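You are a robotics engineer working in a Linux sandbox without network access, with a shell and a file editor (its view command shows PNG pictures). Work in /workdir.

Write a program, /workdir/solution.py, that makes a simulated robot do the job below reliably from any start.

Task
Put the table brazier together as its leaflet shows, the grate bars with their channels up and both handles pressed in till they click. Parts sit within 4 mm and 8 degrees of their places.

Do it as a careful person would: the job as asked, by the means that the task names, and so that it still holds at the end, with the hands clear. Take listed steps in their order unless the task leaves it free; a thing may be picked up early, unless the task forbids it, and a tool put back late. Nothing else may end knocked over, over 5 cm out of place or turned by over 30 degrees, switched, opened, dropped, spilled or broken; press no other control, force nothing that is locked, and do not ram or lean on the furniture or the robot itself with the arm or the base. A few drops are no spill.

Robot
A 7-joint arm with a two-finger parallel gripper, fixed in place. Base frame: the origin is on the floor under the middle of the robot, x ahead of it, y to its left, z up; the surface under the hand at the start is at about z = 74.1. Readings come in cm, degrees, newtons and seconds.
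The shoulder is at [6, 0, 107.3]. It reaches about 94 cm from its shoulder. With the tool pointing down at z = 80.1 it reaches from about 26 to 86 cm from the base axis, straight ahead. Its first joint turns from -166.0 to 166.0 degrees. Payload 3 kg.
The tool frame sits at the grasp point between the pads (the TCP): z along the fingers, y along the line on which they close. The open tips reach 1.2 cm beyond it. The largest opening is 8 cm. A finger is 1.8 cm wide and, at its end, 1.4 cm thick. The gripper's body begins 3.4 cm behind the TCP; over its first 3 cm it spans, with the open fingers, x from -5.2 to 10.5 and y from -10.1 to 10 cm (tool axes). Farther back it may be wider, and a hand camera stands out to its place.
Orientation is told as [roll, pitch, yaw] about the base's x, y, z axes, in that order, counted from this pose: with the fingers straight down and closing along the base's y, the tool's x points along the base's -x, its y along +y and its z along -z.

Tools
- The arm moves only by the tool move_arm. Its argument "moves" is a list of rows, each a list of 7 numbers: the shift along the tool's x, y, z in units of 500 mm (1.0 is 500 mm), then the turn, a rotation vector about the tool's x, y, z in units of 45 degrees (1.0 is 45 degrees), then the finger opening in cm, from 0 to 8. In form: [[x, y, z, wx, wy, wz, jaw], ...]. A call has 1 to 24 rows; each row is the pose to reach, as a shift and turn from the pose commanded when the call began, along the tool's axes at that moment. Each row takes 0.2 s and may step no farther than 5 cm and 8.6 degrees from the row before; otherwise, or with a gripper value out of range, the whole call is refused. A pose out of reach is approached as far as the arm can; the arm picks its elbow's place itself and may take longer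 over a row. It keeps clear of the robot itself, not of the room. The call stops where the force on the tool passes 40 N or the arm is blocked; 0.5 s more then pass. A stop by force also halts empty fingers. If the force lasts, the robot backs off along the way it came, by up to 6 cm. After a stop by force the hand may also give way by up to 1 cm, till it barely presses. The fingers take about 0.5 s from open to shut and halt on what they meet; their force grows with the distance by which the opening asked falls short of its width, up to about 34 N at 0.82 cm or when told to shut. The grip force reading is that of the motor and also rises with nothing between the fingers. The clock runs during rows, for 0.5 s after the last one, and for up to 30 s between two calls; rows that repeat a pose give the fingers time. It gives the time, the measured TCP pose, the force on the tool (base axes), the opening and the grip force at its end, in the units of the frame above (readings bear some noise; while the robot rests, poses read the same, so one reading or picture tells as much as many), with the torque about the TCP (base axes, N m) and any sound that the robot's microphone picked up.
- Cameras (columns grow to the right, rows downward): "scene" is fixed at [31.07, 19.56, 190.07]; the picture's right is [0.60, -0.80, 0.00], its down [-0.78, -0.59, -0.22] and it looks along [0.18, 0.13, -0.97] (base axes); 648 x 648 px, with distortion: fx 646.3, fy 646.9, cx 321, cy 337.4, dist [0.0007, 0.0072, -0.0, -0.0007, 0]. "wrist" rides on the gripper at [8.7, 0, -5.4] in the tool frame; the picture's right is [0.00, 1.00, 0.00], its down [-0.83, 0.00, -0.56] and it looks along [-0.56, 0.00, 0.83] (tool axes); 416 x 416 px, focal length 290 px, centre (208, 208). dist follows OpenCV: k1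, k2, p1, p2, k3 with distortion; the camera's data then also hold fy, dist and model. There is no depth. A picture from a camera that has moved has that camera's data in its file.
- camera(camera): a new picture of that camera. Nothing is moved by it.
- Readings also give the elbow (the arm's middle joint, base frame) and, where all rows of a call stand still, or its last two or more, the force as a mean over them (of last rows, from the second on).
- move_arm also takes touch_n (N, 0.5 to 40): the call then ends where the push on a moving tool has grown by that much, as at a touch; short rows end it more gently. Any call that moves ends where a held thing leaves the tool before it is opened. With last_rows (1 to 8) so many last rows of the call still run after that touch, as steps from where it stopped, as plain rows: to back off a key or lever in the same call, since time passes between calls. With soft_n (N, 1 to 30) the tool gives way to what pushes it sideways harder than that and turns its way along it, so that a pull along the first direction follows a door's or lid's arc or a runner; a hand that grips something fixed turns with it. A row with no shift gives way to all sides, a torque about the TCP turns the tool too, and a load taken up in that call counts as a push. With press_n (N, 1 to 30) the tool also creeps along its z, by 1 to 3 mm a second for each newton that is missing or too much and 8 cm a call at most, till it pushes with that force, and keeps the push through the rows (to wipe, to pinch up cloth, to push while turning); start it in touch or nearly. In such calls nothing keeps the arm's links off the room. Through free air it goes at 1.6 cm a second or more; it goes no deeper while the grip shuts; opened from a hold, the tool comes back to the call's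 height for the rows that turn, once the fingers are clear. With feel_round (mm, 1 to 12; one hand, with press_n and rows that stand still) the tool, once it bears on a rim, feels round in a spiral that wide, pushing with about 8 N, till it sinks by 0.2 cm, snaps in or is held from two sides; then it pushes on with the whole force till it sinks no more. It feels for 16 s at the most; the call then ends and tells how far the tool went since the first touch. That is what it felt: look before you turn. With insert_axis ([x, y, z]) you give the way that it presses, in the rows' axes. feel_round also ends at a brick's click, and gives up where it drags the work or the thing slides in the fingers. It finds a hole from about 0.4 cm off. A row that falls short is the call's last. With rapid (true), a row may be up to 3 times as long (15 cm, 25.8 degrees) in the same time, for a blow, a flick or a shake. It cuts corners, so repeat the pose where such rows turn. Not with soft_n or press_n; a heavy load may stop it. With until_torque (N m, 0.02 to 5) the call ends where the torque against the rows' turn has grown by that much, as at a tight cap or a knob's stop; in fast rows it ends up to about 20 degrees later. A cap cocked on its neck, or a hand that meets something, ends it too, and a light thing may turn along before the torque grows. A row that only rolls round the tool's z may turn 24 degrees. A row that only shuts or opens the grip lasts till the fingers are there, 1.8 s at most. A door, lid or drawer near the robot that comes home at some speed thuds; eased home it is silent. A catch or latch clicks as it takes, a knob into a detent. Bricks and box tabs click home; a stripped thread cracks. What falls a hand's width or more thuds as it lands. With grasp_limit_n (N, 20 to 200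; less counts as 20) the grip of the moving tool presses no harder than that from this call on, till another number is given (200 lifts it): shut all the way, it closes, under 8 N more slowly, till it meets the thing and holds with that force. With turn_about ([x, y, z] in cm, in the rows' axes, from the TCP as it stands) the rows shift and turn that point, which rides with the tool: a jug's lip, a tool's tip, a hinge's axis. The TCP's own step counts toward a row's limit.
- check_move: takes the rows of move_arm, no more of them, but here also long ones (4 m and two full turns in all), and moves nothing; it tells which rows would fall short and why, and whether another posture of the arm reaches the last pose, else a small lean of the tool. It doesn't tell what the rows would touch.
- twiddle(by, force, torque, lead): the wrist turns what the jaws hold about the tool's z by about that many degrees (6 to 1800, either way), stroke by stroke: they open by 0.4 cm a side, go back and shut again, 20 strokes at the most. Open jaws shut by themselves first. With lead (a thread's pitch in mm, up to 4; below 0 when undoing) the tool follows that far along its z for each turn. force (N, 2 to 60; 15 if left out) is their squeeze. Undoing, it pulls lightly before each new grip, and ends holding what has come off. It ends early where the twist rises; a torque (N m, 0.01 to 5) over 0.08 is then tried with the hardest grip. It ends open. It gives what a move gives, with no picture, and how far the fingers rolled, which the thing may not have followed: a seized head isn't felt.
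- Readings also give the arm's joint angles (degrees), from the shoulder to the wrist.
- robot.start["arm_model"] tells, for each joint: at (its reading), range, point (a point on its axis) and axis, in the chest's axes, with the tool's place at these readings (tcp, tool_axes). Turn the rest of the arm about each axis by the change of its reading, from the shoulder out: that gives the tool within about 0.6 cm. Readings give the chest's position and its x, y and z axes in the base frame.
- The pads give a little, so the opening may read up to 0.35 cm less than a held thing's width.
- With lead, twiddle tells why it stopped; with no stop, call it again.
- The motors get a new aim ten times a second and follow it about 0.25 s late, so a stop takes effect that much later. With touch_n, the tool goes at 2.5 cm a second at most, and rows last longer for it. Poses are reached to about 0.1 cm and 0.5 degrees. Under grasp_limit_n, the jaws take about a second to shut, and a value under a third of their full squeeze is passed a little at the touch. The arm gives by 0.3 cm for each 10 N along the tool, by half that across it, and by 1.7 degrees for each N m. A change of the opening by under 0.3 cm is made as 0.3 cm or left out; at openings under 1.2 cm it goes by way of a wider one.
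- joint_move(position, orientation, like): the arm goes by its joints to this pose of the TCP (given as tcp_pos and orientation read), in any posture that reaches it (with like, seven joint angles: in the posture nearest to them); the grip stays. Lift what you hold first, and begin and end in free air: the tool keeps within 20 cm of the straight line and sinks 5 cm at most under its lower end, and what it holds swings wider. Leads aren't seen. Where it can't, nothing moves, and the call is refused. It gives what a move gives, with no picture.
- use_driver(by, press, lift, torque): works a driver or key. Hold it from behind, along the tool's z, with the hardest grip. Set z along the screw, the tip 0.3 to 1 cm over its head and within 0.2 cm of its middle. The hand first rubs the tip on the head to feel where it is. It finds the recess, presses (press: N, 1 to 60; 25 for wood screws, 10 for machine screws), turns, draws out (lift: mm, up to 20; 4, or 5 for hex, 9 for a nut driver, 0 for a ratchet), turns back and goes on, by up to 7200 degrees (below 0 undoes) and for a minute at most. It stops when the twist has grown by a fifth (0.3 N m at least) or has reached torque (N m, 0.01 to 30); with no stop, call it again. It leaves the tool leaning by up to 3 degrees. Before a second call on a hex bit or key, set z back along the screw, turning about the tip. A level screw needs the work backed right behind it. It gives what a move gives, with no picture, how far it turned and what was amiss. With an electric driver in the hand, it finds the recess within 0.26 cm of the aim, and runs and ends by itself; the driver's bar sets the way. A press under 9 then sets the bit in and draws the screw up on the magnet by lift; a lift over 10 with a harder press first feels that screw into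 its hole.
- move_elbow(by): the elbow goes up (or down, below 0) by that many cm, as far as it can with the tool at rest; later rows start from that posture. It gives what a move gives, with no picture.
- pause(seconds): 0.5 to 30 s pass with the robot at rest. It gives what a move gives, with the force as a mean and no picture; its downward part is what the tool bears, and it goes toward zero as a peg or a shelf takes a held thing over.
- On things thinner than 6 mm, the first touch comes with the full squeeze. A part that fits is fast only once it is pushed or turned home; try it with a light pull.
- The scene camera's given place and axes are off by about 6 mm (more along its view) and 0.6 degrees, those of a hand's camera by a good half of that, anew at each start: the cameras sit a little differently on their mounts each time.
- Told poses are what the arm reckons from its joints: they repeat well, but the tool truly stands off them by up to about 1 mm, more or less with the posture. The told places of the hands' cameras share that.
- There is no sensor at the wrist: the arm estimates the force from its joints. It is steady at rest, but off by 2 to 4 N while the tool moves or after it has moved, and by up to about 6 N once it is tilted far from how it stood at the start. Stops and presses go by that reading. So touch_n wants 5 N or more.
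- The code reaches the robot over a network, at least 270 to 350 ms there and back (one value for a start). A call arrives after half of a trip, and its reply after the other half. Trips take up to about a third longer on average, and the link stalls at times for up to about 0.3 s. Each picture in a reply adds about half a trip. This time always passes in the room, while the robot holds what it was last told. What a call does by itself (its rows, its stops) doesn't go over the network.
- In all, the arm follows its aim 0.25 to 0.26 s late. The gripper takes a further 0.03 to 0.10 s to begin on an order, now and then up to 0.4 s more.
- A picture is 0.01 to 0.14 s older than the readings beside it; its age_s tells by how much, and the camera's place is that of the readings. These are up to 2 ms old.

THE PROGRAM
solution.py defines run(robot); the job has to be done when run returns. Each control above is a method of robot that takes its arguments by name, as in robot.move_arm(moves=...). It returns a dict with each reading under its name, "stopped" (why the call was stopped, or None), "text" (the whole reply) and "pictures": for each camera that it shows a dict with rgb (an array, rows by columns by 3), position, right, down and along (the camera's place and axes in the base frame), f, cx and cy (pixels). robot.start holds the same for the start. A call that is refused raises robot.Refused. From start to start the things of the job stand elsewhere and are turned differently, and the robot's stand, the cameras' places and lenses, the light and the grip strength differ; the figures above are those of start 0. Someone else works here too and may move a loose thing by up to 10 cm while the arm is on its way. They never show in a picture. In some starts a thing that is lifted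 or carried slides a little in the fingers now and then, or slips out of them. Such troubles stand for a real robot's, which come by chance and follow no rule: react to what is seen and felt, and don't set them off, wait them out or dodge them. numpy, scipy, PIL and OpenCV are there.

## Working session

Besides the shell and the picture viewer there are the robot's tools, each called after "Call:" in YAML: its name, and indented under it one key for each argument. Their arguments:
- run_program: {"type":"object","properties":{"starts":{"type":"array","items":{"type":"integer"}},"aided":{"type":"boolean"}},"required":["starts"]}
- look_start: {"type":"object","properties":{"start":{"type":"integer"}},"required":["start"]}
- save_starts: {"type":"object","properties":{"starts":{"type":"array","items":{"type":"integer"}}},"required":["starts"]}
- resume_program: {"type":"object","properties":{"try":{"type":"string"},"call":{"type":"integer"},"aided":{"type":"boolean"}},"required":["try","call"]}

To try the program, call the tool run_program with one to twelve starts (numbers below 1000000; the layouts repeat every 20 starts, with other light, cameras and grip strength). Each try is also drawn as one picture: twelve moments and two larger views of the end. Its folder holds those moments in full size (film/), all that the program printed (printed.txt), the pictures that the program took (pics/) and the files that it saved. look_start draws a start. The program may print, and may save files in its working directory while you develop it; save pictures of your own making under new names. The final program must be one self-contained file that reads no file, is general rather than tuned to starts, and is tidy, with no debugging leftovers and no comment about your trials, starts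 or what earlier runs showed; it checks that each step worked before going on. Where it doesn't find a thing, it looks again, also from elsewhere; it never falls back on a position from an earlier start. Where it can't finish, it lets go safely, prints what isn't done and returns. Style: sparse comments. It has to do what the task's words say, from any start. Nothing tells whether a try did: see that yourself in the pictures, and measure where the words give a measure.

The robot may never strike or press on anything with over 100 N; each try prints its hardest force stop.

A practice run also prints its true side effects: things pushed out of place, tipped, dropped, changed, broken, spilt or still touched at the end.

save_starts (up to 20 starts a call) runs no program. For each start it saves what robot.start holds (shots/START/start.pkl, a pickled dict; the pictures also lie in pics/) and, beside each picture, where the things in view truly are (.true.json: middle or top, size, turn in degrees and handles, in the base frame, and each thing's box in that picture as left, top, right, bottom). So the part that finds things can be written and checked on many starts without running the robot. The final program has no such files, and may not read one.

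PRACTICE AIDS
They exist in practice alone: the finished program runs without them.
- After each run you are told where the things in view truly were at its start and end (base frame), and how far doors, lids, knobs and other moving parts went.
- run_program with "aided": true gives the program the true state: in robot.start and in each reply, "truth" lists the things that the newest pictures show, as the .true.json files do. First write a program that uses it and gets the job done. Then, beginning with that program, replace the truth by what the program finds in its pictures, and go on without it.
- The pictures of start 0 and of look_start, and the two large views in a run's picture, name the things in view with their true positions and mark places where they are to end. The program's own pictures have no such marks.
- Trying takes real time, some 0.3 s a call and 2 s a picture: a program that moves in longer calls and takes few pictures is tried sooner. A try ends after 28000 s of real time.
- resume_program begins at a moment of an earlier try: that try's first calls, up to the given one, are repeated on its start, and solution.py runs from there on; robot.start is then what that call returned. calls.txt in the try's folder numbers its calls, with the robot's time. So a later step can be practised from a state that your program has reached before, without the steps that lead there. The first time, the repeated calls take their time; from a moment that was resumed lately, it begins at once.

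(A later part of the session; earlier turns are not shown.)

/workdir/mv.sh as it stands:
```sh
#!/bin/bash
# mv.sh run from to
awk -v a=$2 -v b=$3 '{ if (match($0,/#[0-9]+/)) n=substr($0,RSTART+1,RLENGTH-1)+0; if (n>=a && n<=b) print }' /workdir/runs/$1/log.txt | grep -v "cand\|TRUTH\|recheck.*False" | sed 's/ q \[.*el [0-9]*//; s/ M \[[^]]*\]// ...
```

```bash
cd /workdir && sed -n 286,337p src/g_job.py; cat src/f_plan.py | head -260
```

```text
        frame = view.tool @ self.hold @ pinch.frame
        askew = np.degrees(np.arcsin((self.hold @ pinch.frame)[1, 2]))
        rolls, sigma = [askew], [0.15, 0.01, 0.15, 0.1, 2, 0.1]
        if pinch.round or self.arm.opening > pinch.width + 0.03:
            rolls = range(-14, 15, 2) if pinch.round else np.linspace(askew, 0, int(abs(askew) / 4) + 1)
            sigma = [0.15, 0.05, 0.15, 3, 2, 0.3]
        starts = [frame @ turn(x=roll) @ inv(pinch.frame) for roll in rolls]
        before = starts[len(starts) // 2]
        pads = view.tool @ shift(z=0.5)
        local = inv(pads) @ before
        slides = inv(local) @ shift(z=0.45) @ grid((0.3, 0.1), 0, (0.55, 0.08), 0, (9, 1)) @ local
        starts += [search(kind, before, [view], slides, 3, screens)[0][1]]
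        starts += [pads @ shift(z=z) @ local for z in (0.3, 0.6)]

        def merit(T):
            x, _, z, _, pitch, _ = untwist(inv(pads) @ T @ inv(local))
            return support(kind, T, [view], screens) - 0.02 * (3 * abs(x) + max(z, -4 * z) + abs(pitch) / 8)

        part.pose = max((fit(kind, T, [view], sigma, screens, (4, 2.5, 1.5)) for T in starts), key=merit)
        log_fit("hold", part, before, [view], screens, support(kind, part.pose, [view], screens))  #dev
        self.hold = inv(view.tool) @ part.pose
        return view

    # -- taking

    def choose(self, place, shoves=4, strays=True):
        """The loose part that is easiest to bring to a place, and the grip for it. Strays go first."""
        bench, goal = self.bench, self.bench.pan.pose @ place.pose
        loose = [p for p in bench.parts if p.kind is place.kind and not p.place]
        fresh = [p for p in loose if sum(np.linalg.norm(T[:3, 3] - p.points, axis=1).min() < 2 for T in bench.failed) < 2]
        loose = [p for p in fresh if p.stray == strays] or fresh or loose
        loose.sort(key=lambda p: np.linalg.norm(p.centre - SHOULDER))
        if not loose:
            raise Mishap(f"no {place.kind.name} was found")
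        limit, part, grip = np.inf, loose[0], None
        for rank, other in enumerate(loose):
            cost, found = bench.plan(other, goal, limit - rank)
            if found:
                limit, part, grip = cost + rank, other, found
        if (grip is None or grip.awkward) and shoves and self.make_room(part, goal, limit):
            return self.choose(place, shoves - 1, strays)
        if grip is None and part.stray and strays:
            return self.choose(place, shoves, False)
        if grip is None:
            self.doubts.append(part.centre)
            raise Mishap(f"the hand can't get at the {place.kind.name}")
        log("plan", limit, grip.pinch.tilt, untwist(grip.hand @ DOWN)[[0, 2, 4]])  #dev
        return part, grip

    def make_room(self, part, goal, limit):
        if part.mounted:
            return (part.kind is COMB or np.linalg.norm(part.centre - SHOULDER) > 80) and self.pull_tray(part.kind)


# ---------------------------------------------------------------- planning

CEILING = 22.0  # the highest TCP over the bench that keeps the wrist under the shelf
PITCHES = (0, -6, 6, -12, 12, -20, 20, -28, 28, -36, 36, 45)

FINGER_SKIN = skin([(0, 1.2), (1.44, 1.2), (1.5, -0.5), (2.6, -2.2), (2.6, -3.4), (0.9, -3.4), (0.8, -0.6),
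                    (0, -0.5)], 0, 0.9, 0.3)
BODY_SKIN = np.vstack([skin([(2, -3.4), (3.2, -10), (-3.2, -10), (-2, -3.4)], 1, 10.2, 0.8),
                       skin([(-2, -4.7), (-2, -9), (-5.2, -9), (-5.2, -4.7)], 1, 1.8, 0.7),
                       skin([(9.6, -4.4), (11, -6.7), (8.6, -9), (3, -10), (7, -6.2)], 1, 2, 0.7)])


def on_tips(pitch):
    """The pose of a pitched tool whose fingertips are at the origin's level."""
    a = np.radians(pitch)
    return shift(z=1.2 * np.cos(a) + 0.4 * abs(np.sin(a))) @ turn(y=pitch) @ DOWN


class Pinch:
    """A way for the pads to lie on a part. Its frame is in the middle of their hold, z toward the hand."""

    def __init__(self, kind, depth, roll=0.0, pitch=0.0):
        self.round = kind is HANDLE or abs(pitch) == 90
        self.tilt = np.array([roll, pitch], float)
        section = carry(turn(*-self.tilt), kind.shape.solids[0] if self.round else kind.shape.corners)
        low, high = section.min(0), section.max(0)
        self.width, self.depth = high[1] - low[1], depth
        self.frame = turn(*self.tilt) @ shift(*(low + high)[:2] / 2, high[2] - depth / 2)

    def centred(self, hold):
        """A part's pose in the tool's frame once the pads have shut on it."""
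        F = hold @ self.frame
        x, y, z = (DOWN @ F)[:3, 2]
        lie = turn(y=np.degrees(np.arctan2(x, z))) @ turn(x=-np.degrees(np.arcsin(y)))
        return shift(F[0, 3], 0, F[2, 3]) @ DOWN @ lie @ inv(self.frame)


class Grip:
    """A pinch taken at a spot along the part, with the hand pitched and less than fully down."""

    def __init__(self, pinch, spot, pitch, higher):
        self.pinch, self.hand = pinch, shift(spot, 0, higher - pinch.depth / 2) @ on_tips(pitch)
        self.hold = inv(pinch.frame @ self.hand)
        self.bite, self.awkward, self.direct = pinch.depth - higher, False, True


class Handling:
    """For a kind: pinches, spots and heights to grip at, play of the open jaws, depth of its seat."""

    def __init__(self, pinches, spots, heights, play, seat):
        self.pinches, self.spots, self.heights, self.play, self.seat = pinches, spots, heights, play, seat


def sides(kind, *pinches):
    return [Pinch(kind, depth, side * roll) for depth, roll in pinches for side in ((1, -1) if roll else (1,))]


def leg_pinches():
    for side, way in itertools.product((90, -90), repeat=2):
        pinch = Pinch(HANDLE, 1.0, 180)
        pinch.width, pinch.frame = 0.6, shift(4, 0, 3.4) @ turn(x=side) @ level([0, 0, -0.2], way)
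        yield pinch


HANDLING = {
    BRICK: Handling(sides(BRICK, (1.5, 0), (1.8, 90)), (0, 1.5, -1.5, 3, -3), (0, 0.25, 0.6), 1.2, 1.4),
    POT: Handling([Pinch(POT, 2.0)] + [Pinch(POT, 2.8, 0, a) for a in (90, -90, 180, -180)],
                  (0,), (0, 0.5, 1.0), 1.2, 0.9),
    GUTTER: Handling(sides(GUTTER, (1.35, 0), (1.8, 90), (1.5, 180)), (-4.6, 0, 4.6, -7, 7), (0, 0.4), 0.9, 1.1),
    COMB: Handling(sides(COMB, (1.9, 0), (0.42, 90)), (-1.5, 1.5, -4.5, 4.5), (0, 0.45), 1.2, 1.9),
    BAR: Handling(sides(BAR, (1.35, 0), (1.45, 48.6), (1.55, 90), (1.45, 131.4), (1.2, 180)),
                  (-2, -3.8, 0, 3.8, -8.1, 8.1), (0, 0.55), 0.26, 1.3),
    HANDLE: Handling(sides(HANDLE, *[(2.45, roll) for roll in (*range(0, 71, 10), 90, 110, 130)])
                     + list(leg_pinches()), (0, -2, 2), (0,), 1.2, 3.3)}

# How far from upright a part may be let go and still right itself.
RIGHTS_ITSELF = {BRICK: 60, POT: 35, GUTTER: 55, BAR: 20}
LIES_FLAT = {COMB: 90, HANDLE: 84}

# Spots on the pan where a flat comb overhangs, so that a finger gets under it.
LEDGES = level([-15.3, MIDDLE, RIM], -90), level([0, DRAIN - 1.1, BRACKET + 1.8], 0)


class Part:
    def __init__(self, kind, pose, stray=False):
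        self.kind, self.pose, self.place, self.stray = kind, pose, None, stray

    @property
    def mounted(self):
        return self.kind in STANDS and not (self.stray or self.place)

    @property
    def model(self):
        return PEGGED if self.mounted and self.kind is HANDLE else self.kind

    @property
    def centre(self):
        return carry(self.pose, [0, 0, self.kind.shape.corners[:, 2].max() / 2])

    @property
    def points(self):
        return carry(self.pose, self.kind.shape.points)

    def is_at(self, other):
        return other is not None and np.linalg.norm((self.pose - other.pose)[:3, 3]) < 1.6


class Move:
    """The hand brought in along `way` to `tool`, with the part at `pose` and a margin round the fingers."""

    def __init__(self, cost, pose, tool, opening, way=UP, margin=0.3):
        self.cost, self.pose, self.tool, self.opening = cost, pose, tool, opening
        self.way, self.margin = way, margin

    def back(self, distance):
        return shift(*distance * self.way) @ self.tool


class Place:
    def __init__(self, name, kind, pose):
        self.name, self.kind, self.pose = name, kind, pose


def places():
    """Where the parts belong in the pan's frame, in the leaflet's order."""
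    steps = [(BRICK, [level([BAYS[i], MIDDLE, FLOOR], 90) for i in (0, 3, 1, 2)]),
             (POT, [level([0, DRAIN, BOARD], 90)]),
             (GUTTER, [shift(0, DRAIN, BRACKET)]),
             (COMB, [shift(0, y, SLOT_FLOOR) for y in SLOTS]),
             (BAR, [level([x, BAR_MIDDLE, GRATE], 90) for x in range(12, -13, -3)]),
             (HANDLE, [level([x, MIDDLE, SOCKET_FLOOR], 90) for x in (-SOCKET, SOCKET)])]
    return [Place(f"{kind.name} {i + 1}" if len(poses) > 1 else kind.name, kind, T)
            for kind, poses in steps for i, T in enumerate(poses)]


PLACES = places()


def twins(kind, T):
    """The poses in which a part looks the same."""
    if kind is BRICK and T[2, 2] < -0.2:
        T = T @ shift(z=1.87) @ turn(x=180)
    return [T @ turn(z=a) for a in range(0, 360, 15 if kind is POT else 180)]


def along_pads(tool):
    """The most upward way in which open fingers slide off a part."""
    return unit(np.cross(np.cross(tool[:3, 1], UP), tool[:3, 1]))


def tipped(kind, T, angle):
    """A pose turned about the part's length (the pot: across it), with its lowest point as low as before."""
    R = shift(*kind.middle) @ (turn(y=angle) if kind is POT else turn(x=angle)) @ shift(*-kind.middle)
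    corners = carry(R, kind.shape.corners)
    return T @ shift(0, -(corners[:, 1].min() + corners[:, 1].max()) / 2, -corners[:, 2].min()) @ R


def finger_points(opening):
    one = FINGER_SKIN + [0, opening / 2, 0]
    return np.vstack([one, one * [1, -1, 1]])


class Bench:
    """What is known to stand on the bench."""

    def __init__(self, pan, leaflets):
        self.frame, self.leaflets = pan, leaflets
        self.pan, self.parts, self.stands, self.homes = Part(PAN, pan), [], [], []
        self.failed, self.pulls, self.may_drag = [], {kind: [] for kind in KIT}, True
        self.set_back = 0.0  # how far the pan has been pushed back for the moment

    def others(self, part):
        return [p for p in [self.pan] + self.parts if p is not part]

    def lacks(self, kind):
        return sum(p.kind is kind for p in self.parts) < KIT[kind]

    def occupant(self, place):
        return next((p for p in self.parts if p.place is place), None)

    def assign(self, part):
        """Gives a part the place that it sits in, if there is one."""
        part.place = None
        for place in (p for p in PLACES if p.kind is part.kind and not self.occupant(p)):
            ideal = Part(part.kind, self.pan.pose @ place.pose)
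            turns = [untwist(inv(ideal.pose) @ T)[3:] for T in twins(part.kind, part.pose)]
            angle = tilt_of(part.pose) if part.kind is POT else np.linalg.norm(turns, axis=1).min()
            if np.linalg.norm(part.centre - ideal.centre) < 0.33 and angle < 5:
                part.place, part.pose, part.stray = place, ideal.pose, False
        return part.place

    def move_pan(self, pose):
        change = pose @ inv(self.pan.pose)
        for part in [self.pan] + [p for p in self.parts if p.place or p.centre[2] > self.frame[2, 3] + FLOOR]:
            part.pose = change @ part.pose

    def screens(self, part):
        """The things that may hide a part."""
        near = [p for p in self.others(part) + self.stands if part is None
                or np.linalg.norm((p.pose - part.pose)[:2, 3]) < p.kind.half[0] + part.kind.half[0] + 8]
        return [(p.kind.shape, p.pose) for p in near if p.kind.shape and not (p in self.stands and p.is_at(part))]

    def keep_stands(self, old):
        """Keeps the empty ones of the earlier stands, unless their tray has moved."""
        moved = {new.kind for new in self.stands if not any(map(new.is_at, old))}
        self.stands += [s for s in old if s.kind not in moved and not any(map(s.is_at, self.stands))]

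    def before_leaflets(self, points):
        x, y, z = carry(inv(self.frame), points).T
        return 0.94 * (np.interp(x, *self.leaflets) - y) + 0.34 * z

    def may_be_part(self, lines):
        """Which lines are over the bench, and not in its plane or that of the trays."""
        x, y, z = carry(inv(self.frame), lines).T
        flat = (z.max(0) < 0.25) | (abs(z - TRAY).max(0) < 0.2)
        return ((abs(x) < 65) & (y > -36) & (z > -0.3) & (z < 20) & (self.before_leaflets(lines) > 0.8)).all(0) & ~flat

    def can_lie(self, part):
        """Whether a part in this pose neither floats nor runs through something."""
        points, base = part.points, self.frame[2, 3]
        spine = carry(part.pose, part.kind.middle + np.linspace(-0.9, 0.9, 30)[:, None] * [part.kind.half[0], 0, 0])
        cuts = PAN.shape.gap(carry(inv(self.pan.pose), spine)).min() < 0 or any(
            (abs(carry(inv(p.pose), spine) - p.kind.middle) < (*p.kind.half, min(1, p.kind.height / 2))).all(1).any()
            for p in self.parts if p is not part)
        printed = carry(inv(self.frame), spine)[:, 1].mean() > 14 or self.before_leaflets(spine).min() < 0
        return not (cuts or printed) and points[:, 2].min() > base - 0.5 and self.distances(points, part).min() < 0.8

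    def ground(self, part):
        """The level of the trays, or of the bench if the part lies on that."""
        low = part.points[:, 2].min() if part else np.inf
        return self.frame[2, 3] + TRAY * (low > self.frame[2, 3] + TRAY / 2)

    def distances(self, points, part=None):
        """From each point to the nearest thing but the part."""
        gaps = np.minimum(points[:, 2] - self.ground(part) + 0.3, self.before_leaflets(points))
        centre, low = points.mean(0), points[:, 2].min()
        for other in self.others(part) + self.stands:
            if (np.linalg.norm(other.pose[:2, 3] - centre[:2]) > other.kind.half[0] + (40 if other is self.pan else 18)
                    or other.pose[2, 3] + other.kind.height + 4 < low):
                continue
            local = carry(inv(other.pose), points)
            for middle, half in other.kind.blocks:
                out = abs(local - middle) - half
                worst = out.max(1)
                near = worst < gaps
                gaps[near] = np.minimum(gaps[near], np.minimum(worst[near], 0)
                                        + np.linalg.norm(np.maximum(out[near], 0), axis=1))
        return gaps

    def room(self, tool, opening, part=None):
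        """The clearance of the fingers, and that of the rest of the hand and wrist."""
        flange = tool[:3, 3] - 20.7 * tool[:3, 2]
        side = unit(np.cross(tool[:3, 2], flange - SHOULDER))
        wrist = flange + 8.8 * np.cross(tool[:3, 2], side)
        balls = [tool[:3, 3] - d * tool[:3, 2] for d in (13, 17, 21)] + [wrist + d * side for d in (-6, 0, 6)]
        fingers = finger_points(opening)
        gaps = self.distances(np.vstack([carry(tool, np.vstack([fingers, BODY_SKIN])), balls]), part)
        gaps[-6:] -= [5.5] * 3 + [6.5] * 3
```

```bash
cd /workdir && sed -n 261,500p src/f_plan.py; cat src/b_parts.py
```

```text
        return gaps[:len(fingers)].min(), gaps[len(fingers):].min()

    def effort(self, move, part, limit):
        """How awkward a move is; infinite if it can't be made within the limit."""
        far, twisted = max(stretch(move.tool), stretch(move.back(2))), abs(wrist_turn(move.tool))
        cost = move.cost + tilt_of(move.tool @ DOWN) / 10 + max(0, far - 67.5) ** 2 / 3 + max(0, twisted - 70) / 30
        cost += 4 * sum(np.linalg.norm((T - move.tool)[:3, 3]) < 1.2 for T in self.failed)
        if far > REACH or twisted > 156 or cost >= limit:
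            return np.inf
        fingers = body = np.inf
        for lift in (0, 1, 2.5, 4.5, 7):
            pose = above(move.back(min(lift, 2.5)), max(0, lift - 2.5))
            fingers, body = np.minimum((fingers, body), self.room(pose, move.opening, part))
            lack = move.margin - fingers
            tight = 10 * max(0, lack) + 20 * max(0, lack - 0.3) + 4 * max(0, 0.9 - body)
            if fingers < -0.4 or body < 0.3 or cost + tight >= limit:
                return np.inf
        return cost + tight

    def picks(self, part, grip):
        """Moves that take a part with this grip. Pads that come askew turn the part square."""
        pinch, full, ground = grip.pinch, max(HANDLING[part.kind].play, part.stray), self.ground(part)
        most = 8 if pinch.round else {POT: 8, BAR: 22, COMB: 40}.get(part.kind, 30)
        strain = 40 if part.kind is COMB and part.mounted else 12
        margin = -0.1 if part.kind is BAR and part.mounted else 0.3 if part.mounted else 0.5
        for T in twins(part.kind, part.pose):
            F = T @ pinch.frame
            plumb = -np.degrees(np.arctan2(F[2, 1], F[2, 2]))
            for roll in [0] * int(abs(plumb) > 6) + list(plumb + np.arange(-60, 61, 4)):
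                if abs(roll) > most:
                    continue
                tool = F @ turn(x=roll) @ grip.hand
                if stretch(tool) > REACH or tool[2, 2] > -0.4:
                    continue
                askew = abs(np.sin(np.radians(roll))) * (abs(roll) > 3 and not pinch.round)
                for play in {full, min(HANDLING[part.kind].play, 0.4)}:
                    opening = pinch.width + play + askew * pinch.depth
                    lift = max(0, ground + 0.1 - carry(tool, finger_points(opening))[:, 2].min())
                    if grip.bite - lift - askew * pinch.width / 2 > 0.45 * pinch.depth:
                        cost = strain * askew + 5 * lift + full - play
                        yield Move(cost, T, above(tool, lift), opening, along_pads(tool), margin)

    def puts(self, part, goal, hold, pinch):
        """Moves that set a part, held so, into its place, or so little over it that it drops in."""
        kind, offsets = part.kind, [(0, 0, 0)]
        if kind is BAR:
            beside = [(inv(goal) @ p.pose)[1, 3] for p in self.others(part) if p.kind is BAR and p.place]
            away = -sum(np.sign(y) for y in beside if abs(y) < 4)
            offsets = [(y * away, y * abs(away) + z, 0) for y in (0.5, 0.62) for z in (0, 0.4, 0.8, 1.1)]
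        elif kind is COMB:
            offsets = [(0, 0, 0), (0, 0.3, 0), (0, 0.6, 0)]
        elif kind is BRICK:
            offsets = [(0, z + abs(roll) / 26, roll) for z in (0, 0.15, 0.3) for roll in (0, 4, -4, 8, -8)]
        for y, z, roll in offsets:
            for T in twins(kind, goal @ shift(0, y, z) @ turn(x=roll)):
                tool = T @ inv(hold)
                way = along_pads(tool) if kind is HANDLE else UP
                yield Move(z + 6 * max(0, z - 1) + abs(roll) / 8, T, tool, pinch.width + 0.1, way)

    def easiest(self, moves, part, limit=np.inf):
        best = np.inf, None
        for move in sorted(moves, key=lambda m: m.cost + abs(wrist_turn(m.tool)) / 100):
            cost = self.effort(move, part, min(limit, best[0]))
            if cost < best[0]:
                best = cost, move
        return best

    def plan(self, part, goal, limit=np.inf):
        """The grip with which a part is best taken, and put at the goal or else laid down more upright."""
        limit, best = self.best_grip(part, lambda hold, pinch: self.puts(part, goal, hold, pinch), True, limit)
        if part.stray and limit > 12:
            rests = self.rests(part, goal)
            limit, other = self.best_grip(part, lambda *held: self.lays(rests, *held), False, limit)
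            best = other or best
        return limit, best

    def best_grip(self, part, endings, direct, limit):
        handling, best = HANDLING[part.kind], None
        bearable = 25 if part.stray else 1 if part.kind is COMB else 8
        pinches = [p for p in handling.pinches if not direct or abs(p.tilt).sum() <= (90 if p.round else 0)]
        for pitch, pinch, higher, (rank, spot) in itertools.product(
                PITCHES, pinches, handling.heights, enumerate(handling.spots)):
            cost = 0.6 * rank + 5 * higher + (0 if direct else 8)
            if cost + abs(pitch) / 10 < limit:
                grip = Grip(pinch, spot, pitch, higher)
                taking = self.easiest(self.picks(part, grip), part, limit - cost)[0]
                cost, grip.awkward, grip.direct = cost + taking, taking > bearable, direct
                if cost < limit:
                    cost += self.easiest(endings(grip.hold, pinch), part, limit - cost)[0]
                if cost < limit:
                    limit, best = cost, grip
        return limit, best

    def rests(self, part, goal):
        """Poses in which a part can be laid down for a new grip, each with what it leaves to do."""
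        kind, pan = part.kind, self.pan.pose
        spots = [T @ turn(z=yaw) for T in self.homes for yaw in (0, 90)]
        if kind is BAR:
            spots = [s.pose for s in self.stands if s.kind is STANDS[BAR]]
            spots += [pan @ place.pose for place in PLACES if place.kind is BAR]
        elif kind is GUTTER:
            spots += [pan @ level([x, MIDDLE, RIM], 90) for x in (-10.5, -8.4, 8.4, 10.5)]
        spots = [(3 * max(0, 3.5 - gap), T) for T in spots if (gap := self.gap_beside(part, T)) > 0.8]
        if kind in LIES_FLAT:
            lies = [(cost, tipped(kind, T, side * LIES_FLAT[kind])) for cost, T in spots for side in (1, -1)]
            lies += [(0, tipped(COMB, pan @ ledge, 90)) for ledge in LEDGES if kind is COMB]
            rests = [(cost + self.outlook(part, T, goal) / 2, T) for cost, T in lies]
        else:
            most = 60 if kind is BRICK else 130
            rests = [(cost + abs(angle) / 8 + 10 * (abs(angle) > RIGHTS_ITSELF[kind]), tipped(kind, T, angle))
                     for cost, T in spots for angle in range(-most, most + 1, 10)]
        return [(cost, S) for cost, T in rests for S in ([T] if kind is POT else twins(kind, T))]

    def outlook(self, part, T, goal):
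        """How awkward it would be to bring a part from this pose straight to the goal."""
        before, part.pose = part.pose, T
        cost = self.best_grip(part, lambda hold, pinch: self.puts(part, goal, hold, pinch), True, 40)[0]
        part.pose = before
        return cost

    def gap_beside(self, part, T):
        spine = carry(T, part.kind.middle + np.linspace(-1, 1, 30)[:, None] * [part.kind.half[0], 0, 0])
        others = [p.points for p in self.parts if p is not part and (p.kind is part.kind or not p.place)]
        return min((np.linalg.norm(spine[:, None] - p, axis=2).min() for p in others), default=9) - part.kind.half[1]

    def lays(self, rests, hold, pinch):
        """Moves that let a part, held so, go at one of these rests or a little over it."""
        opening = pinch.width + 0.6
        for cost, T in rests:
            tool = T @ inv(hold)
            if tool[2, 2] < -0.34:
                yield from (Move(cost + 2 * z, above(T, z), above(tool, z), opening, along_pads(tool))
                            for z in (0.1, 0.5, 1.0))

    def sweeping(self, part, tools, opening, way):
        """The easiest move to one of these tool poses from which the hand can go on this way."""
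        limit, best = 9, None
        for tool in sorted(tools, key=lambda T: tilt_of(T @ DOWN) + abs(wrist_turn(T)) / 8):
            moves = [Move(0, None, shift(*t * way) @ tool, opening, margin=0.5) for t in (0, 0.5, 1)]
            cost = max(self.effort(move, part, limit) for move in moves)
            if cost < limit:
                limit, best = cost, moves[0]
        return best

    def pushing(self, part, way):
        """The move that sets the fingertips behind a part, to push it this way."""
        along, points, tools = unit(way), part.points, []
        if part.kind is not POT and 0.3 < abs(along @ part.pose[:3, 0]) < 0.8:
            return None
        opening = 4.0 if np.ptp(points @ np.cross(along, UP)) > 8 else 1.2
        spot = [*part.centre[:2], points[:, 2].min() + min(0.45, np.ptp(points[:, 2]) / 3)]
        for flip, pitch in itertools.product((0, 180), (0, 12, -12, 24, -24, 36, -36)):
            tool = level(spot, np.degrees(np.arctan2(way[1], way[0])) + flip) @ on_tips(pitch)
            tips = carry(tool, finger_points(opening))
            gap = (points @ along).min() - (tips[tips[:, 2] < points[:, 2].max() + 1] @ along).max()
            tools.append(shift(*(gap - 0.4) * along) @ tool)
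        return self.sweeping(part, tools, opening, way)

    def dragging(self, part, way):
        """The move that sets the shut fingers on top of a brick, to take it along this way."""
        tools = [level(carry(part.pose, [0, 0, 1]) + UP, yaw) @ on_tips(pitch)
                 for yaw in range(0, 360, 15) for pitch in (0, 12, -12, 24)]
        return self.sweeping(part, tools, 0.5, way) if part.kind is BRICK and self.may_drag else None

    def clearing(self, part, goal, limit, means):
        """How to slide a part to where it is easier to take: the move to it, and the way."""
        start, points, best = part.pose, part.points, None
        gaps = np.minimum(0.3, self.distances(points, part)) - 0.1 - 0.3 * part.stray
        for length, angle in itertools.product((6, 9, 3, 4.5, 1.5), range(0, 360, 45)):
            way = length * turn(z=yaw_of(start) + angle)[:3, 0]
            x, y, _ = carry(inv(self.frame), part.centre + way)
            if length / 3 >= limit or abs(x) > 42 or y < -22:
                continue
            if all((self.distances(points + t * way, part) > gaps).all() for t in np.linspace(0.1, 1, 10)):
                move = means(part, way)
                part.pose = shift(*way) @ start
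                cost = length / 3 + self.plan(part, goal, limit - length / 3)[0] if move else np.inf
                part.pose = start
                if cost < limit:
                    limit, best = cost, (move, way)
        return best

    def tray_pull(self, kind):
        """How to draw a tray nearer, that of the combs clear of the pan: the move onto it, and the way."""
        stands = [s for s in self.stands if s.kind is STANDS[kind] and (kind is COMB or any(map(s.is_at, self.parts)))]
        if not stands:
            return None
        stand = max(stands, key=lambda s: np.linalg.norm(s.pose[:3, 3] - SHOULDER))
        foot = np.r_[stand.pose[:2, 3], self.frame[2, 3] + TRAY + 0.1]
        along, across = stand.pose[:3, :2].T[::1 if kind is HANDLE else -1] * [1, 1, 0]
        along = along * np.sign(along @ (SHOULDER - foot))
        across = across * np.sign(across @ (foot - self.pan.centre)) * (kind is HANDLE)
        length = carry(inv(self.pan.pose), foot)[1] + 20.4 if kind is COMB else 4.2
        for distance in (4, 1.9, 5.5) if kind is COMB else (14, 17, 10, 7):
            tools = [level(foot + distance * along + 5 * across, yaw_of(stand.pose) + yaw) @ on_tips(pitch)
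                     for yaw in range(0, 360, 15) for pitch in (0, 12, -12, 24, -24, 36)]
            if 0.5 < length < 8 and (move := self.sweeping(None, tools, 0.5, 0 * along)):
                return move, length * along
        return None

    def pan_push(self, distance):
        """How to slide the pan backward or forward from its inside: the move there, and the fingers' way."""
        pan, side = self.pan.pose, np.sign(distance)
        comb = self.occupant([place for place in PLACES if place.kind is COMB][int(side < 0)])
        way = (distance + 0.8 * side) * pan[:3, 1]
        tools = [pan @ level([0, MIDDLE + side * (3.95 if comb else 5.3), RIM - 1.1], yaw) @ on_tips(pitch)
                 for yaw in (90, -90) for pitch in PITCHES]
        ends = [shift(*way) @ T for T in tools]
        move = self.sweeping(None, [T for T, end in zip(tools, ends) if stretch(end) < REACH - 1
                                    and self.before_leaflets(carry(end, BODY_SKIN)).min() > 0.8], 4.0, 0 * way)
        return move and (move, way)

    def in_front(self, part):
        """Whether a part has fallen between the pan and the front of the combs' tray."""
        x, y, z = carry(inv(self.pan.pose), part.centre)
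        return part.stray and abs(x) < 20 and -21 < y + self.set_back < -5 and z < FLOOR

    def way_out(self, part, move):
        """How far a part has to be drawn from under something before it is lifted."""
        def clearance(way, heights):
            return self.distances(np.vstack([part.points + way + height * UP for height in heights]), part).min()

        if clearance(0, (3.5, 5, 6.5)) < -0.2:
            for length, angle in itertools.product((1.5, 3, 4.5), (0, 180, 90, 270)):
                way = length * turn(z=yaw_of(part.pose) + angle)[:3, 0]
                hand = self.room(shift(*way + 0.5 * UP) @ move.tool, move.opening, part)
                if min(clearance(way, (0.5, 2, 3.5, 5, 6.5)), *hand) > 0.2:
                    return way
        return np.zeros(3)


# ---------------------------------------------------------------- the kit
# The pan's frame: on the bench under the middle of its board, x to the right, y to the back.
# A part's frame: the middle of its foot, x along its length.

BOARD, FLOOR, RIM, TRAY = 2.0, 5.9, 9.9, 0.9
MIDDLE, DRAIN = 2.28, -7.92
BAYS = (-9.3, -3.1, 3.1, 9.3)
SLOTS, SLOT_FLOOR = (MIDDLE + 5.9, MIDDLE - 5.9), 8.1
BRACKET, SOCKET, SOCKET_FLOOR = 7.8, 14.6, 6.65
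NOTCH, GRATE, BAR_MIDDLE, GRIP = 2.42, 10.55, 1.29, 7.6


def pan_shape():
    front, back, walls = MIDDLE - 7.3, MIDDLE + 7.3, (5.55, RIM)
    whole = [box(15.58, 10.63, (0, 1.83)), box(13.6, (front + 0.3, back - 0.3), (5.55, FLOOR)),
             box(13.6, (front, front + 0.3), walls), box(13.6, (back - 0.3, back), walls),
             rod(2.37, 2, (1.83, 2.63), (0, DRAIN))]
    half = [box((13.6, 13.9), (front, back), walls), box((10.8, 12.9), (DRAIN - 1.55, front), (7.4, BRACKET)),
            box((12.65, 12.9), (DRAIN - 1.33, DRAIN + 1.33), (BRACKET, 8.7))]
    lines = [hoop(2.06, 2.63, (0, DRAIN))]
    for s in (-1, 1):
        half += [rod(0.71, 2, (6.47, RIM), (SOCKET, MIDDLE + 4 * s)),
                 box((10.8, 12.9), (DRAIN + 1.33 * s, DRAIN + 1.55 * s), (BRACKET, 8.7))]
        for y in SLOTS:
            cheek = [(0.3, FLOOR), (0.75, FLOOR), (0.75, RIM), (0.46, RIM), (0.3, RIM - 0.4)]
            half.append(prism([(y + s * a, b) for a, b in cheek], 0, (12.85, 13.6)))
        for x in BAYS[2:]:
            half += [box((x + 2.37 * s, x + 2.57 * s), (MIDDLE - 5.38, MIDDLE + 5.38), (FLOOR, 6.4)),
                     box((x - 2.37, x + 2.37), (MIDDLE + 5.18 * s, MIDDLE + 5.38 * s), (FLOOR, 6.4))]
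    half += [box((12.85, 13.6), (y - 0.3, y + 0.3), (FLOOR, SLOT_FLOOR)) for y in SLOTS]
    return Shape(whole + both_ends(half), lines, step=0.6)


def comb_shape():
    teeth = [prism([(x - 1.27, NOTCH), (min(x + 1.27, 13.5), NOTCH), (min(x + 0.22, 13.5), 3.47),
                    (x - 0.22, 3.47)], 1, 0.25) for x in np.arange(1.5, 14, 3)]
    return Shape([box(13.5, 0.25, (0, NOTCH))] + both_ends(teeth))


def bar_shape():
    side = [prism([(0.17, 0), (0.85, 0.6), (0.7, 0.7), (0.14, 0.13)], 0, 9.5),
            prism([(0.85, 0.6), (0.85, 1.47), (0.7, 1.47), (0.7, 0.7)], 0, 9.5)]
    keel = prism([(0.17, 0), (0.14, 0.13), (-0.14, 0.13), (-0.17, 0)], 0, 9.5)
    return Shape(side + [s * [1, -1, 1] for s in side] + [keel])


def gutter_shape():
    walls = [box(12.5, (0.91 * s, 1.2 * s), (0.27, 1.77)) for s in (-1, 1)]
    return Shape([box(12.5, 1.2, (0, 0.27))] + walls + both_ends([box((12.21, 12.5), 0.91, (0.27, 1.77))]))


def handle_shape():
    grip = np.vstack([rod(1.05, 0, 4.57, (0, GRIP)), rod(0.92, 0, 4.69, (0, GRIP))])
    leg = np.vstack([rod(0.3, 2, (0.24, GRIP), (4, 0)), rod(0.13, 2, (0, 1), (4, 0))])
    return Shape([grip] + both_ends([leg]))


def bright(r, g, b):
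    return np.log(r + g + 40) / 0.25


def dark(r, g, b):
    return -np.log(2 * r + g + 40) / 0.5


def blue(r, g, b):
    return (b - r) / (r + b + 30) / 0.35


def grey(r, g, b):
    return -abs(b - r) / (r + b + 30) / 0.15


def orange(r, g, b):
    return (np.minimum(r, 1.4 * g) - b) / (r + b + 60) / 0.14


class Kind:
    """A kind of part: its model, the tint that sets it off, its bounding blocks and footprint."""

    def __init__(self, name, shape, tint, half, height, blocks=None, repeats=()):
        self.name, self.shape, self.tint, self.half, self.height = name, shape, tint, half, height
        self.repeats = repeats  # shifts along its length after which it looks much the same
        self.cue = None if tint is bright else tint
        self.middle = np.array([0, 0, GRIP if tint is orange else height / 2])
        blocks = blocks or [box(*half, (0, height))]
        self.blocks = np.array([[(b.max(0) + b.min(0)) / 2, (b.max(0) - b.min(0)) / 2] for b in blocks])
        if half[0] == half[1]:
            a = np.arange(48) * np.pi / 24
            self.rim = np.c_[np.cos(a), np.sin(a), np.cos(a), np.sin(a)] * [*half, 1 / 48, 1 / 48]
        else:
            ends = min(0.4, 2 * half[1] / half[0])
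            self.rim = np.array([row for t in np.linspace(-0.95, 0.95, 60) for s in (-1, 1) for row in (
                [t * half[0], s * half[1], 0, s * (1 - ends) / 120],
                [s * half[0], t * half[1], s * ends / 120, 0])])

    def plain(self):
        """The same kind, to be seen against any ground."""
        other = copy.copy(self)
        other.cue = None
        return other


PAN = Kind("pan", pan_shape(), dark, (13.9, 7.3), RIM, [
    box(15.7, 10.75, (0, BOARD)), box(13.9, (MIDDLE - 7.3, MIDDLE + 7.3), (0, FLOOR + 0.3)),
    box(13.9, (MIDDLE - 7.3, MIDDLE - 7), (0, RIM)), box(13.9, (MIDDLE + 7, MIDDLE + 7.3), (0, RIM)),
    *both_ends([box((13.6, 15.3), (MIDDLE - 7.3, MIDDLE + 7.3), (0, RIM)),
                box((10.8, 12.9), (DRAIN - 1.55, MIDDLE - 7.3), (7.4, 8.7))])])
BRICK = Kind("firebrick", Shape([box(5, 2.2, (0, 1.87))]), bright, (5, 2.2), 2.0)
POT = Kind("grease pot", Shape([rod(1.9, 2, (0.05, 3.17))], [hoop(1.58, 3.17)]), blue, (1.9, 1.9), 3.2)
GUTTER = Kind("gutter", gutter_shape(), blue, (12.5, 1.2), 1.8)
COMB = Kind("comb", comb_shape(), dark, (13.5, 0.25), 3.45, repeats=(-3, 3))
BAR = Kind("grate bar", bar_shape(), grey, (9.5, 0.85), 1.5)
HANDLE = Kind("handle", handle_shape(), orange, (4.69, 1.0), GRIP + 1.05)
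KIT = {BRICK: 4, POT: 1, GUTTER: 1, COMB: 2, BAR: 9, HANDLE: 2}

# What parts stand in on their trays, in the part's frame, and how high over the bench if not on the tray.
STANDS = {BAR: Kind("rack", None, None, (6.6, 2.1), 1.1, both_ends([box((5.4, 6.6), 2.1, (-1.2, 1.1))])),
          COMB: Kind("blocks", None, None, (14.5, 1.15), 1.6,
                     [box(14.5, 1.15, (-TRAY, -0.3)), *both_ends([box((8.4, 11), 0.9, (0, 1.6))])]),
          HANDLE: Kind("pegs", Shape(both_ends([rod(0.75, 2, (0, 3), (4, 0))])), None, (4.7, 0.7), 3.0,
                       both_ends([box((3.3, 4.7), 0.7, (0, 3))]))}
STANDING = {BAR: 2.1}
PEGGED = copy.copy(HANDLE)
PEGGED.shape = Shape(HANDLE.shape.solids + STANDS[HANDLE].shape.solids)

FINGER = Shape([box(0.86, (0, 0.938), (-0.53, 0.99)), box(0.86, (0.95, 1.44), (-0.53, 0.99))],
               blind=[prism([(0.8, -0.56), (1.6, -0.56), (1.5, -2.2), (2.7, -2.2)], 0, 0.9),
                      box(1.3, (0.9, 2.7), (-4, -2))], step=0.15)
```

```bash
cd /workdir && ls runs | tail -8; ./mv.sh '039*54' 120 200 | head -120
```

```text
037_start98
038_start81
039_start42
039_start45
039_start47
039_start49
039_start54
039_start56
 mv#120 t247.3 n7 [48.2 2.22 77.81] [-8. -11.4 37.3] F [-1.5 -2. 2.1] jaw 5.0 4.99 0.0 {'touch_n': 7} 
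 mv#121 t248.8 n2 [48.18 2.2 77.75] [-7.9 -11.3 37.3] F [-1.9 -2. 2.4] jaw 0.0 3.68 36.2 
 mv#122 t251.0 n7 [48.19 2.21 80.76] [-7.9 -11.3 37.2] F [-1.4 -0.7 0.4] jaw 0.0 3.68 36.2 
put [-0. -0. 0. 0. -0. 180.] [0.98 0.39] 53.87 113.52
 mv#123 t256.3 n21 [64.4 25.31 87.09] [2.8 5.7 -175.7] F [-0.7 -0.6 0.6] jaw 0.0 3.68 35.9 
 #124 hold grease pot moved [0. -0. 0.12 0.03 -0.5 0. ] support 0.65
 #124 pan pan moved [0.02 0.02 0. -0. 0. -0.02] support 0.5 err [-0.05 0.03 -0. ] tilt 0.0 0
 mv#125 t259.6 n7 [64.4 25.36 80.67] [0.2 6.3 -176. ] F [-0.4 -0.8 1.9] jaw 0.0 3.68 36.0 
 mv#126 t260.6 n1 [64.34 25.26 80.34] [0.2 6.3 -176. ] F [-0.8 -1.3 1.8] jaw 0.0 3.68 36.3 
 mv#127 t262.9 n6 [64.38 25.27 79.18] [0.2 6.3 -176. ] F [-0.6 -1.8 3.9] jaw 0.0 3.68 36.2 {'touch_n': 6} stopped in row 6: touch
seated 0.02 [-0.6 -1.8 3.9]
 mv#128 t263.9 n1 [64.38 25.27 79.18] [0.2 6.3 -176. ] F [-0.4 -1.6 3. ] jaw 0.0 3.68 36.2 
 mv#129 t265.4 n2 [64.38 25.27 79.18] [0.2 6.3 -176. ] F [-0.4 -1.4 3. ] jaw 4.2 4.16 0.1 
 mv#130 t267.8 n8 [64.4 25.29 82.22] [0.2 6.3 -176. ] F [-0.6 -3.4 0.5] jaw 4.2 4.16 0.0 
 mv#131 t269.5 n4 [64.44 25.21 88.86] [0.2 6.3 -176. ] F [-2. -1.6 -0.9] jaw 4.2 4.16 0.2 
 mv#132 t275.2 n24 [64.15 28.77 88.87] [0.2 0.2 6.7] F [-0.8 -1.1 0.9] jaw 8.0 7.97 0.0 
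 mv#133 t277.0 n5 [64.18 28.73 86.56] [0.2 0.2 4.6] F [-0.5 -2.3 2.5] jaw 8.0 7.97 0.1 
 mv#135 t279.2 n4 [64.64 21.75 86.57] [0.1 -0.3 4.1] F [-0.8 -0.8 1.3] jaw 8.0 7.97 0.0 
 #136 pan pan moved [-0.02 0.02 -0. 0. 0. 0. ] support 0.53 err [-0.06 0.05 -0. ] tilt 0.0 0
 #136 refit grease pot moved [0.08 -0. 0.02 0.16 -0.67 -0.33] support 0.8
placed grease pot True [0.08 -0. 0.02 0.16 -0.67 -0.33]
===== gutter
plan 3.22 [0. 0.] [-4.6 0.52 -0. ]
 lean 4.0 wrist 19.86 37.76 2.89 [0.51 1.91]
 mv#137 t286.6 n21 [43.93 18.89 85.46] [-0.2 -0.2 92.1] F [-0.1 -1.2 2.9] jaw 8.0 7.97 0.1 
 #138 refit gutter moved [-0.02 -0.06 0.01 -0.49 -0.15 0. ] support 0.71 err [0.04 -0.04 0.04] tilt 0.54 0
 lean 4.0 wrist 20.01 37.78 2.88 [0.5 1.9]
 mv#139 t289.8 n8 [47.66 20.48 80.71] [-3.6 -0.1 92.2] F [0. -1.9 1.3] jaw 4.0 3.97 0.0 
 #140 refit gutter moved [0.01 0.01 0.02 0.41 0.04 -0.02] support 0.66 err [0.05 -0.04 0.06] tilt 0.16 0
 lean 4.0 wrist 19.94 37.78 2.89 [0.52 1.92]
 mv#141 t292.3 n4 [47.68 20.5 79.17] [-4. 0.1 92.3] F [0.2 -2.6 -0.6] jaw 2.89 2.88 0.0 
 mv#142 t294.1 n5 [47.88 20.44 77.4 ] [-4.1 -0.2 91.9] F [-0.8 -1. 1.7] jaw 2.89 2.88 0.1 {'touch_n': 7} 
 mv#143 t295.6 n2 [47.88 20.45 77.44] [-4.1 -0.2 92. ] F [-1.1 -1.1 3. ] jaw 0.0 2.4 35.8 
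 mv#144 t297.8 n7 [47.87 20.44 80.34] [-4.1 -0.1 91.9] F [-0.7 -1.9 -0.2] jaw 0.0 2.37 36.1 
 #145 hold gutter moved [-0.08 -0. -0.27 0.07 3.22 0.01] support 0.77 err [0.01 -0.11 -0.03] tilt 5.11 5
put [-0. -0. -0. 0. 0. 180.] [0.16 2.88] 53.23 30.86
 mv#146 t302.1 n13 [64.79 20.62 86.89] [0. -3.3 93.8] F [-1. -1.2 2.3] jaw 2.97 2.98 0.0 
NOTE DROP gutter [5. -8. 13.]
MISHAP the part slipped out of the fingers
 mv#147 t303.8 n4 [64.78 20.61 88.85] [0. -3.3 93.9] F [-0.7 -3.2 1.7] jaw 2.97 2.98 0.1 
 mv#148 t308.4 n19 [62.31 22.76 94.86] [-0.1 4.4 -40.6] F [-0.9 -2.4 2.6] jaw 8.0 7.97 0.1 
 mv#150 t311.8 n10 [61.26 19.36 94.68] [0. 2. 19.5] F [-1.3 -0.1 1. ] jaw 8.0 7.97 0.1 
 mv#152 t314.9 n8 [67.11 23.43 94.72] [-0.3 32.3 49.2] F [-1.7 -2.8 1.1] jaw 8.0 7.97 0.0 
 mv#154 t317.8 n8 [64.15 17.41 94.91] [-0.1 4. 79.4] F [-0.4 -0.9 2.3] jaw 8.0 7.97 0.0 
 mv#156 t321.3 n11 [66.56 19.41 95.05] [0.1 9. 144.4] F [-1.6 -0.8 0.6] jaw 8.0 7.97 0.0 
NOTE review
 #157 pan pan moved [-0.01 -0.04 0. -0. 0. 0.01] support 0.51 err [-0.07 0.01 -0. ] tilt 0.0 0
NOTE sign gutter 1.0
 #157 stray gutter moved [0. -0. -0. -0. 0. -0.] support 1.0 err [0.01 0.02 0.04] tilt 29.94 30
NOTE found 1.0 [-0. -8. 9.] 30 
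===== gutter
plan 16.97 [0. 0.] [-4.6 0.52 -0. ]
 lean 0.04 wrist 29.67 53.51 4.07 [-0.02 3.39]
 mv#158 t354.7 n10 [64.71 20.77 88.13] [-0.2 -0.1 94. ] F [-1.7 -3.1 3. ] jaw 4.07 4.06 0.1 
 mv#159 t356.3 n4 [64.71 20.72 86.55] [-0.2 0. 94. ] F [-0.2 -3.1 4.5] jaw 4.07 4.06 0.0 
 mv#160 t358.0 n5 [64.77 20.74 86.01] [-0.2 -0.1 94.1] F [0.2 -0.3 2.9] jaw 4.07 4.06 0.1 {'touch_n': 7} stopped in row 4: touch
 mv#161 t359.2 n2 [64.76 20.73 86.01] [-0.2 -0.1 94. ] F [0.1 -0.3 3.2] jaw 4.07 4.06 0.0 
 mv#162 t360.9 n4 [64.64 20.72 87.57] [0.3 -0.2 94.1] F [-0.4 -1.9 -0.9] jaw 4.07 4.06 0.1 
MISHAP the fingers did not get round the gutter
 mv#163 t362.6 n4 [64.68 20.73 88.85] [0.3 -0.2 94.1] F [-0.8 -0.4 0.5] jaw 4.07 4.06 0.0 
 mv#164 t367.2 n19 [62.14 22.87 94.79] [-0.1 4. -40.5] F [-0.1 -1.8 0.6] jaw 8.0 7.97 0.1 
 mv#166 t370.5 n10 [61.13 19.42 94.79] [-0.2 2.6 19.5] F [-0.7 -0.5 2.1] jaw 8.0 7.97 0.0 
 mv#168 t373.5 n8 [67.02 23.46 94.76] [-0.1 31.9 49.3] F [-1.5 -1.9 2.7] jaw 8.0 7.97 0.1 
 mv#170 t376.4 n8 [64.02 17.52 94.81] [-0.2 4.3 79.5] F [-1.3 -0.1 1.5] jaw 8.0 7.97 0.1 
 mv#172 t380.0 n11 [66.33 19.59 95.08] [0.2 8.8 144.3] F [-1.3 -1.3 2.2] jaw 8.0 7.97 0.1 
NOTE review
 #173 pan pan moved [-0.01 0.01 0. -0. 0. 0. ] support 0.54 err [-0.08 0.02 -0. ] tilt 0.0 0
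 recheck gutter 0.8 29.72 True None
===== gutter
plan 17.63 [0. 0.] [0. 0.52 -0. ]
 lean 0.04 wrist 25.67 54.89 4.07 [-0.02 3.39]
 mv#174 t410.5 n10 [64.35 25.27 88.02] [0.1 0. 93.9] F [-1.4 -1. 4. ] jaw 4.07 4.06 0.0 
 mv#175 t412.2 n4 [64.41 25.33 86.59] [0.1 0. 94. ] F [-4. -2.8 2.3] jaw 4.07 4.06 0.0 
 mv#176 t413.8 n5 [64.5 25.3 86.02] [0. 0. 94.] F [-3.5 -2.9 1.5] jaw 4.07 4.06 0.0 {'touch_n': 7} stopped in row 4: touch
 mv#177 t415.1 n2 [64.4 25.35 86.02] [0.1 0. 94. ] F [-3.3 -3.3 1.7] jaw 4.07 4.06 0.1 
 mv#178 t416.7 n4 [64.37 25.37 87.58] [0.1 0. 94.5] F [-1.7 -2.6 1.7] jaw 4.07 4.06 0.1 
MISHAP the fingers did not get round the gutter
 mv#179 t418.4 n4 [64.36 25.37 88.8 ] [0. 0. 94.5] F [-2.3 -3.3 0.9] jaw 4.07 4.06 0.1 
 mv#180 t423.0 n19 [61.69 27.33 94.81] [0.1 4.3 -36.7] F [-0.5 -3.1 0.6] jaw 8.0 7.97 0.0 
 mv#182 t426.4 n10 [60.93 23.83 94.76] [0. 2.3 23.5] F [-0.2 -2.1 2.1] jaw 8.0 7.97 0.1 
 mv#184 t429.3 n8 [65.6 27.9 94.7] [0.2 32.1 53.7] F [-3.7 -1.3 3.8] jaw 8.0 7.97 0.0 
 mv#186 t432.3 n8 [64.05 22.08 94.84] [-0.2 4.2 83.4] F [-0.3 -0.7 -0.1] jaw 8.0 7.97 0.0 
 mv#188 t435.8 n11 [66.13 24.34 95.12] [0. 9.3 148.7] F [1. -2.7 1.4] jaw 8.0 7.97 0.0 
NOTE review
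 #189 pan pan moved [-0. -0. 0. -0. 0. 0.] support 0.54 err [-0.09 0.01 -0. ] tilt 0.0 0
 recheck gutter 0.79 29.89 True None
===== gutter
plan 18.28 [0. 0.] [4.6 0.52 -0. ]
 lean 0.04 wrist 21.86 56.55 4.07 [-0.02 3.39]
 mv#190 t464.9 n10 [64.07 29.89 88.11] [0. 0.2 94.1] F [-2.3 -0.3 3.1] jaw 4.07 4.06 0.0 
 mv#191 t466.5 n4 [64.06 29.94 86.58] [-0.1 -0.3 94.1] F [-1.3 -0.2 1.4] jaw 4.07 4.06 0.0 
 mv#192 t468.1 n5 [64.11 29.92 86.01] [-0.1 -0.2 94.1] F [-1.8 -0.7 2.1] jaw 4.07 4.06 0.1 {'touch_n': 7} stopped in row 4: touch
 mv#193 t469.3 n2 [64.09 29.93 86.01] [-0.1 -0.3 94.1] F [-2. -0.9 2. ] jaw 4.07 4.06 0.1 
 mv#194 t471.0 n4 [64.04 29.94 87.56] [0.1 0.2 94.1] F [-1. -0.5 -0.5] jaw 4.07 4.06 0.0 
MISHAP the fingers did not get round the gutter
 mv#195 t472.6 n4 [64.12 29.92 88.85] [0.1 0.2 94.1] F [-1.5 0. 0.9] jaw 4.07 4.06 0.3 
 mv#196 t477.1 n18 [61.22 31.68 94.81] [0.1 3.9 -32.6] F [-0.6 0.4 1.8] jaw 8.0 7.97 0.0 
 mv#198 t480.4 n10 [60.67 28.19 94.75] [0.1 2.2 27.4] F [0.7 -3. 0.6] jaw 8.0 7.97 0.1 
 mv#200 t483.4 n8 [63.39 31.59 94.79] [0.1 32.4 57.3] F [-3.5 -0.5 1.4] jaw 8.0 7.97 0.0 
```

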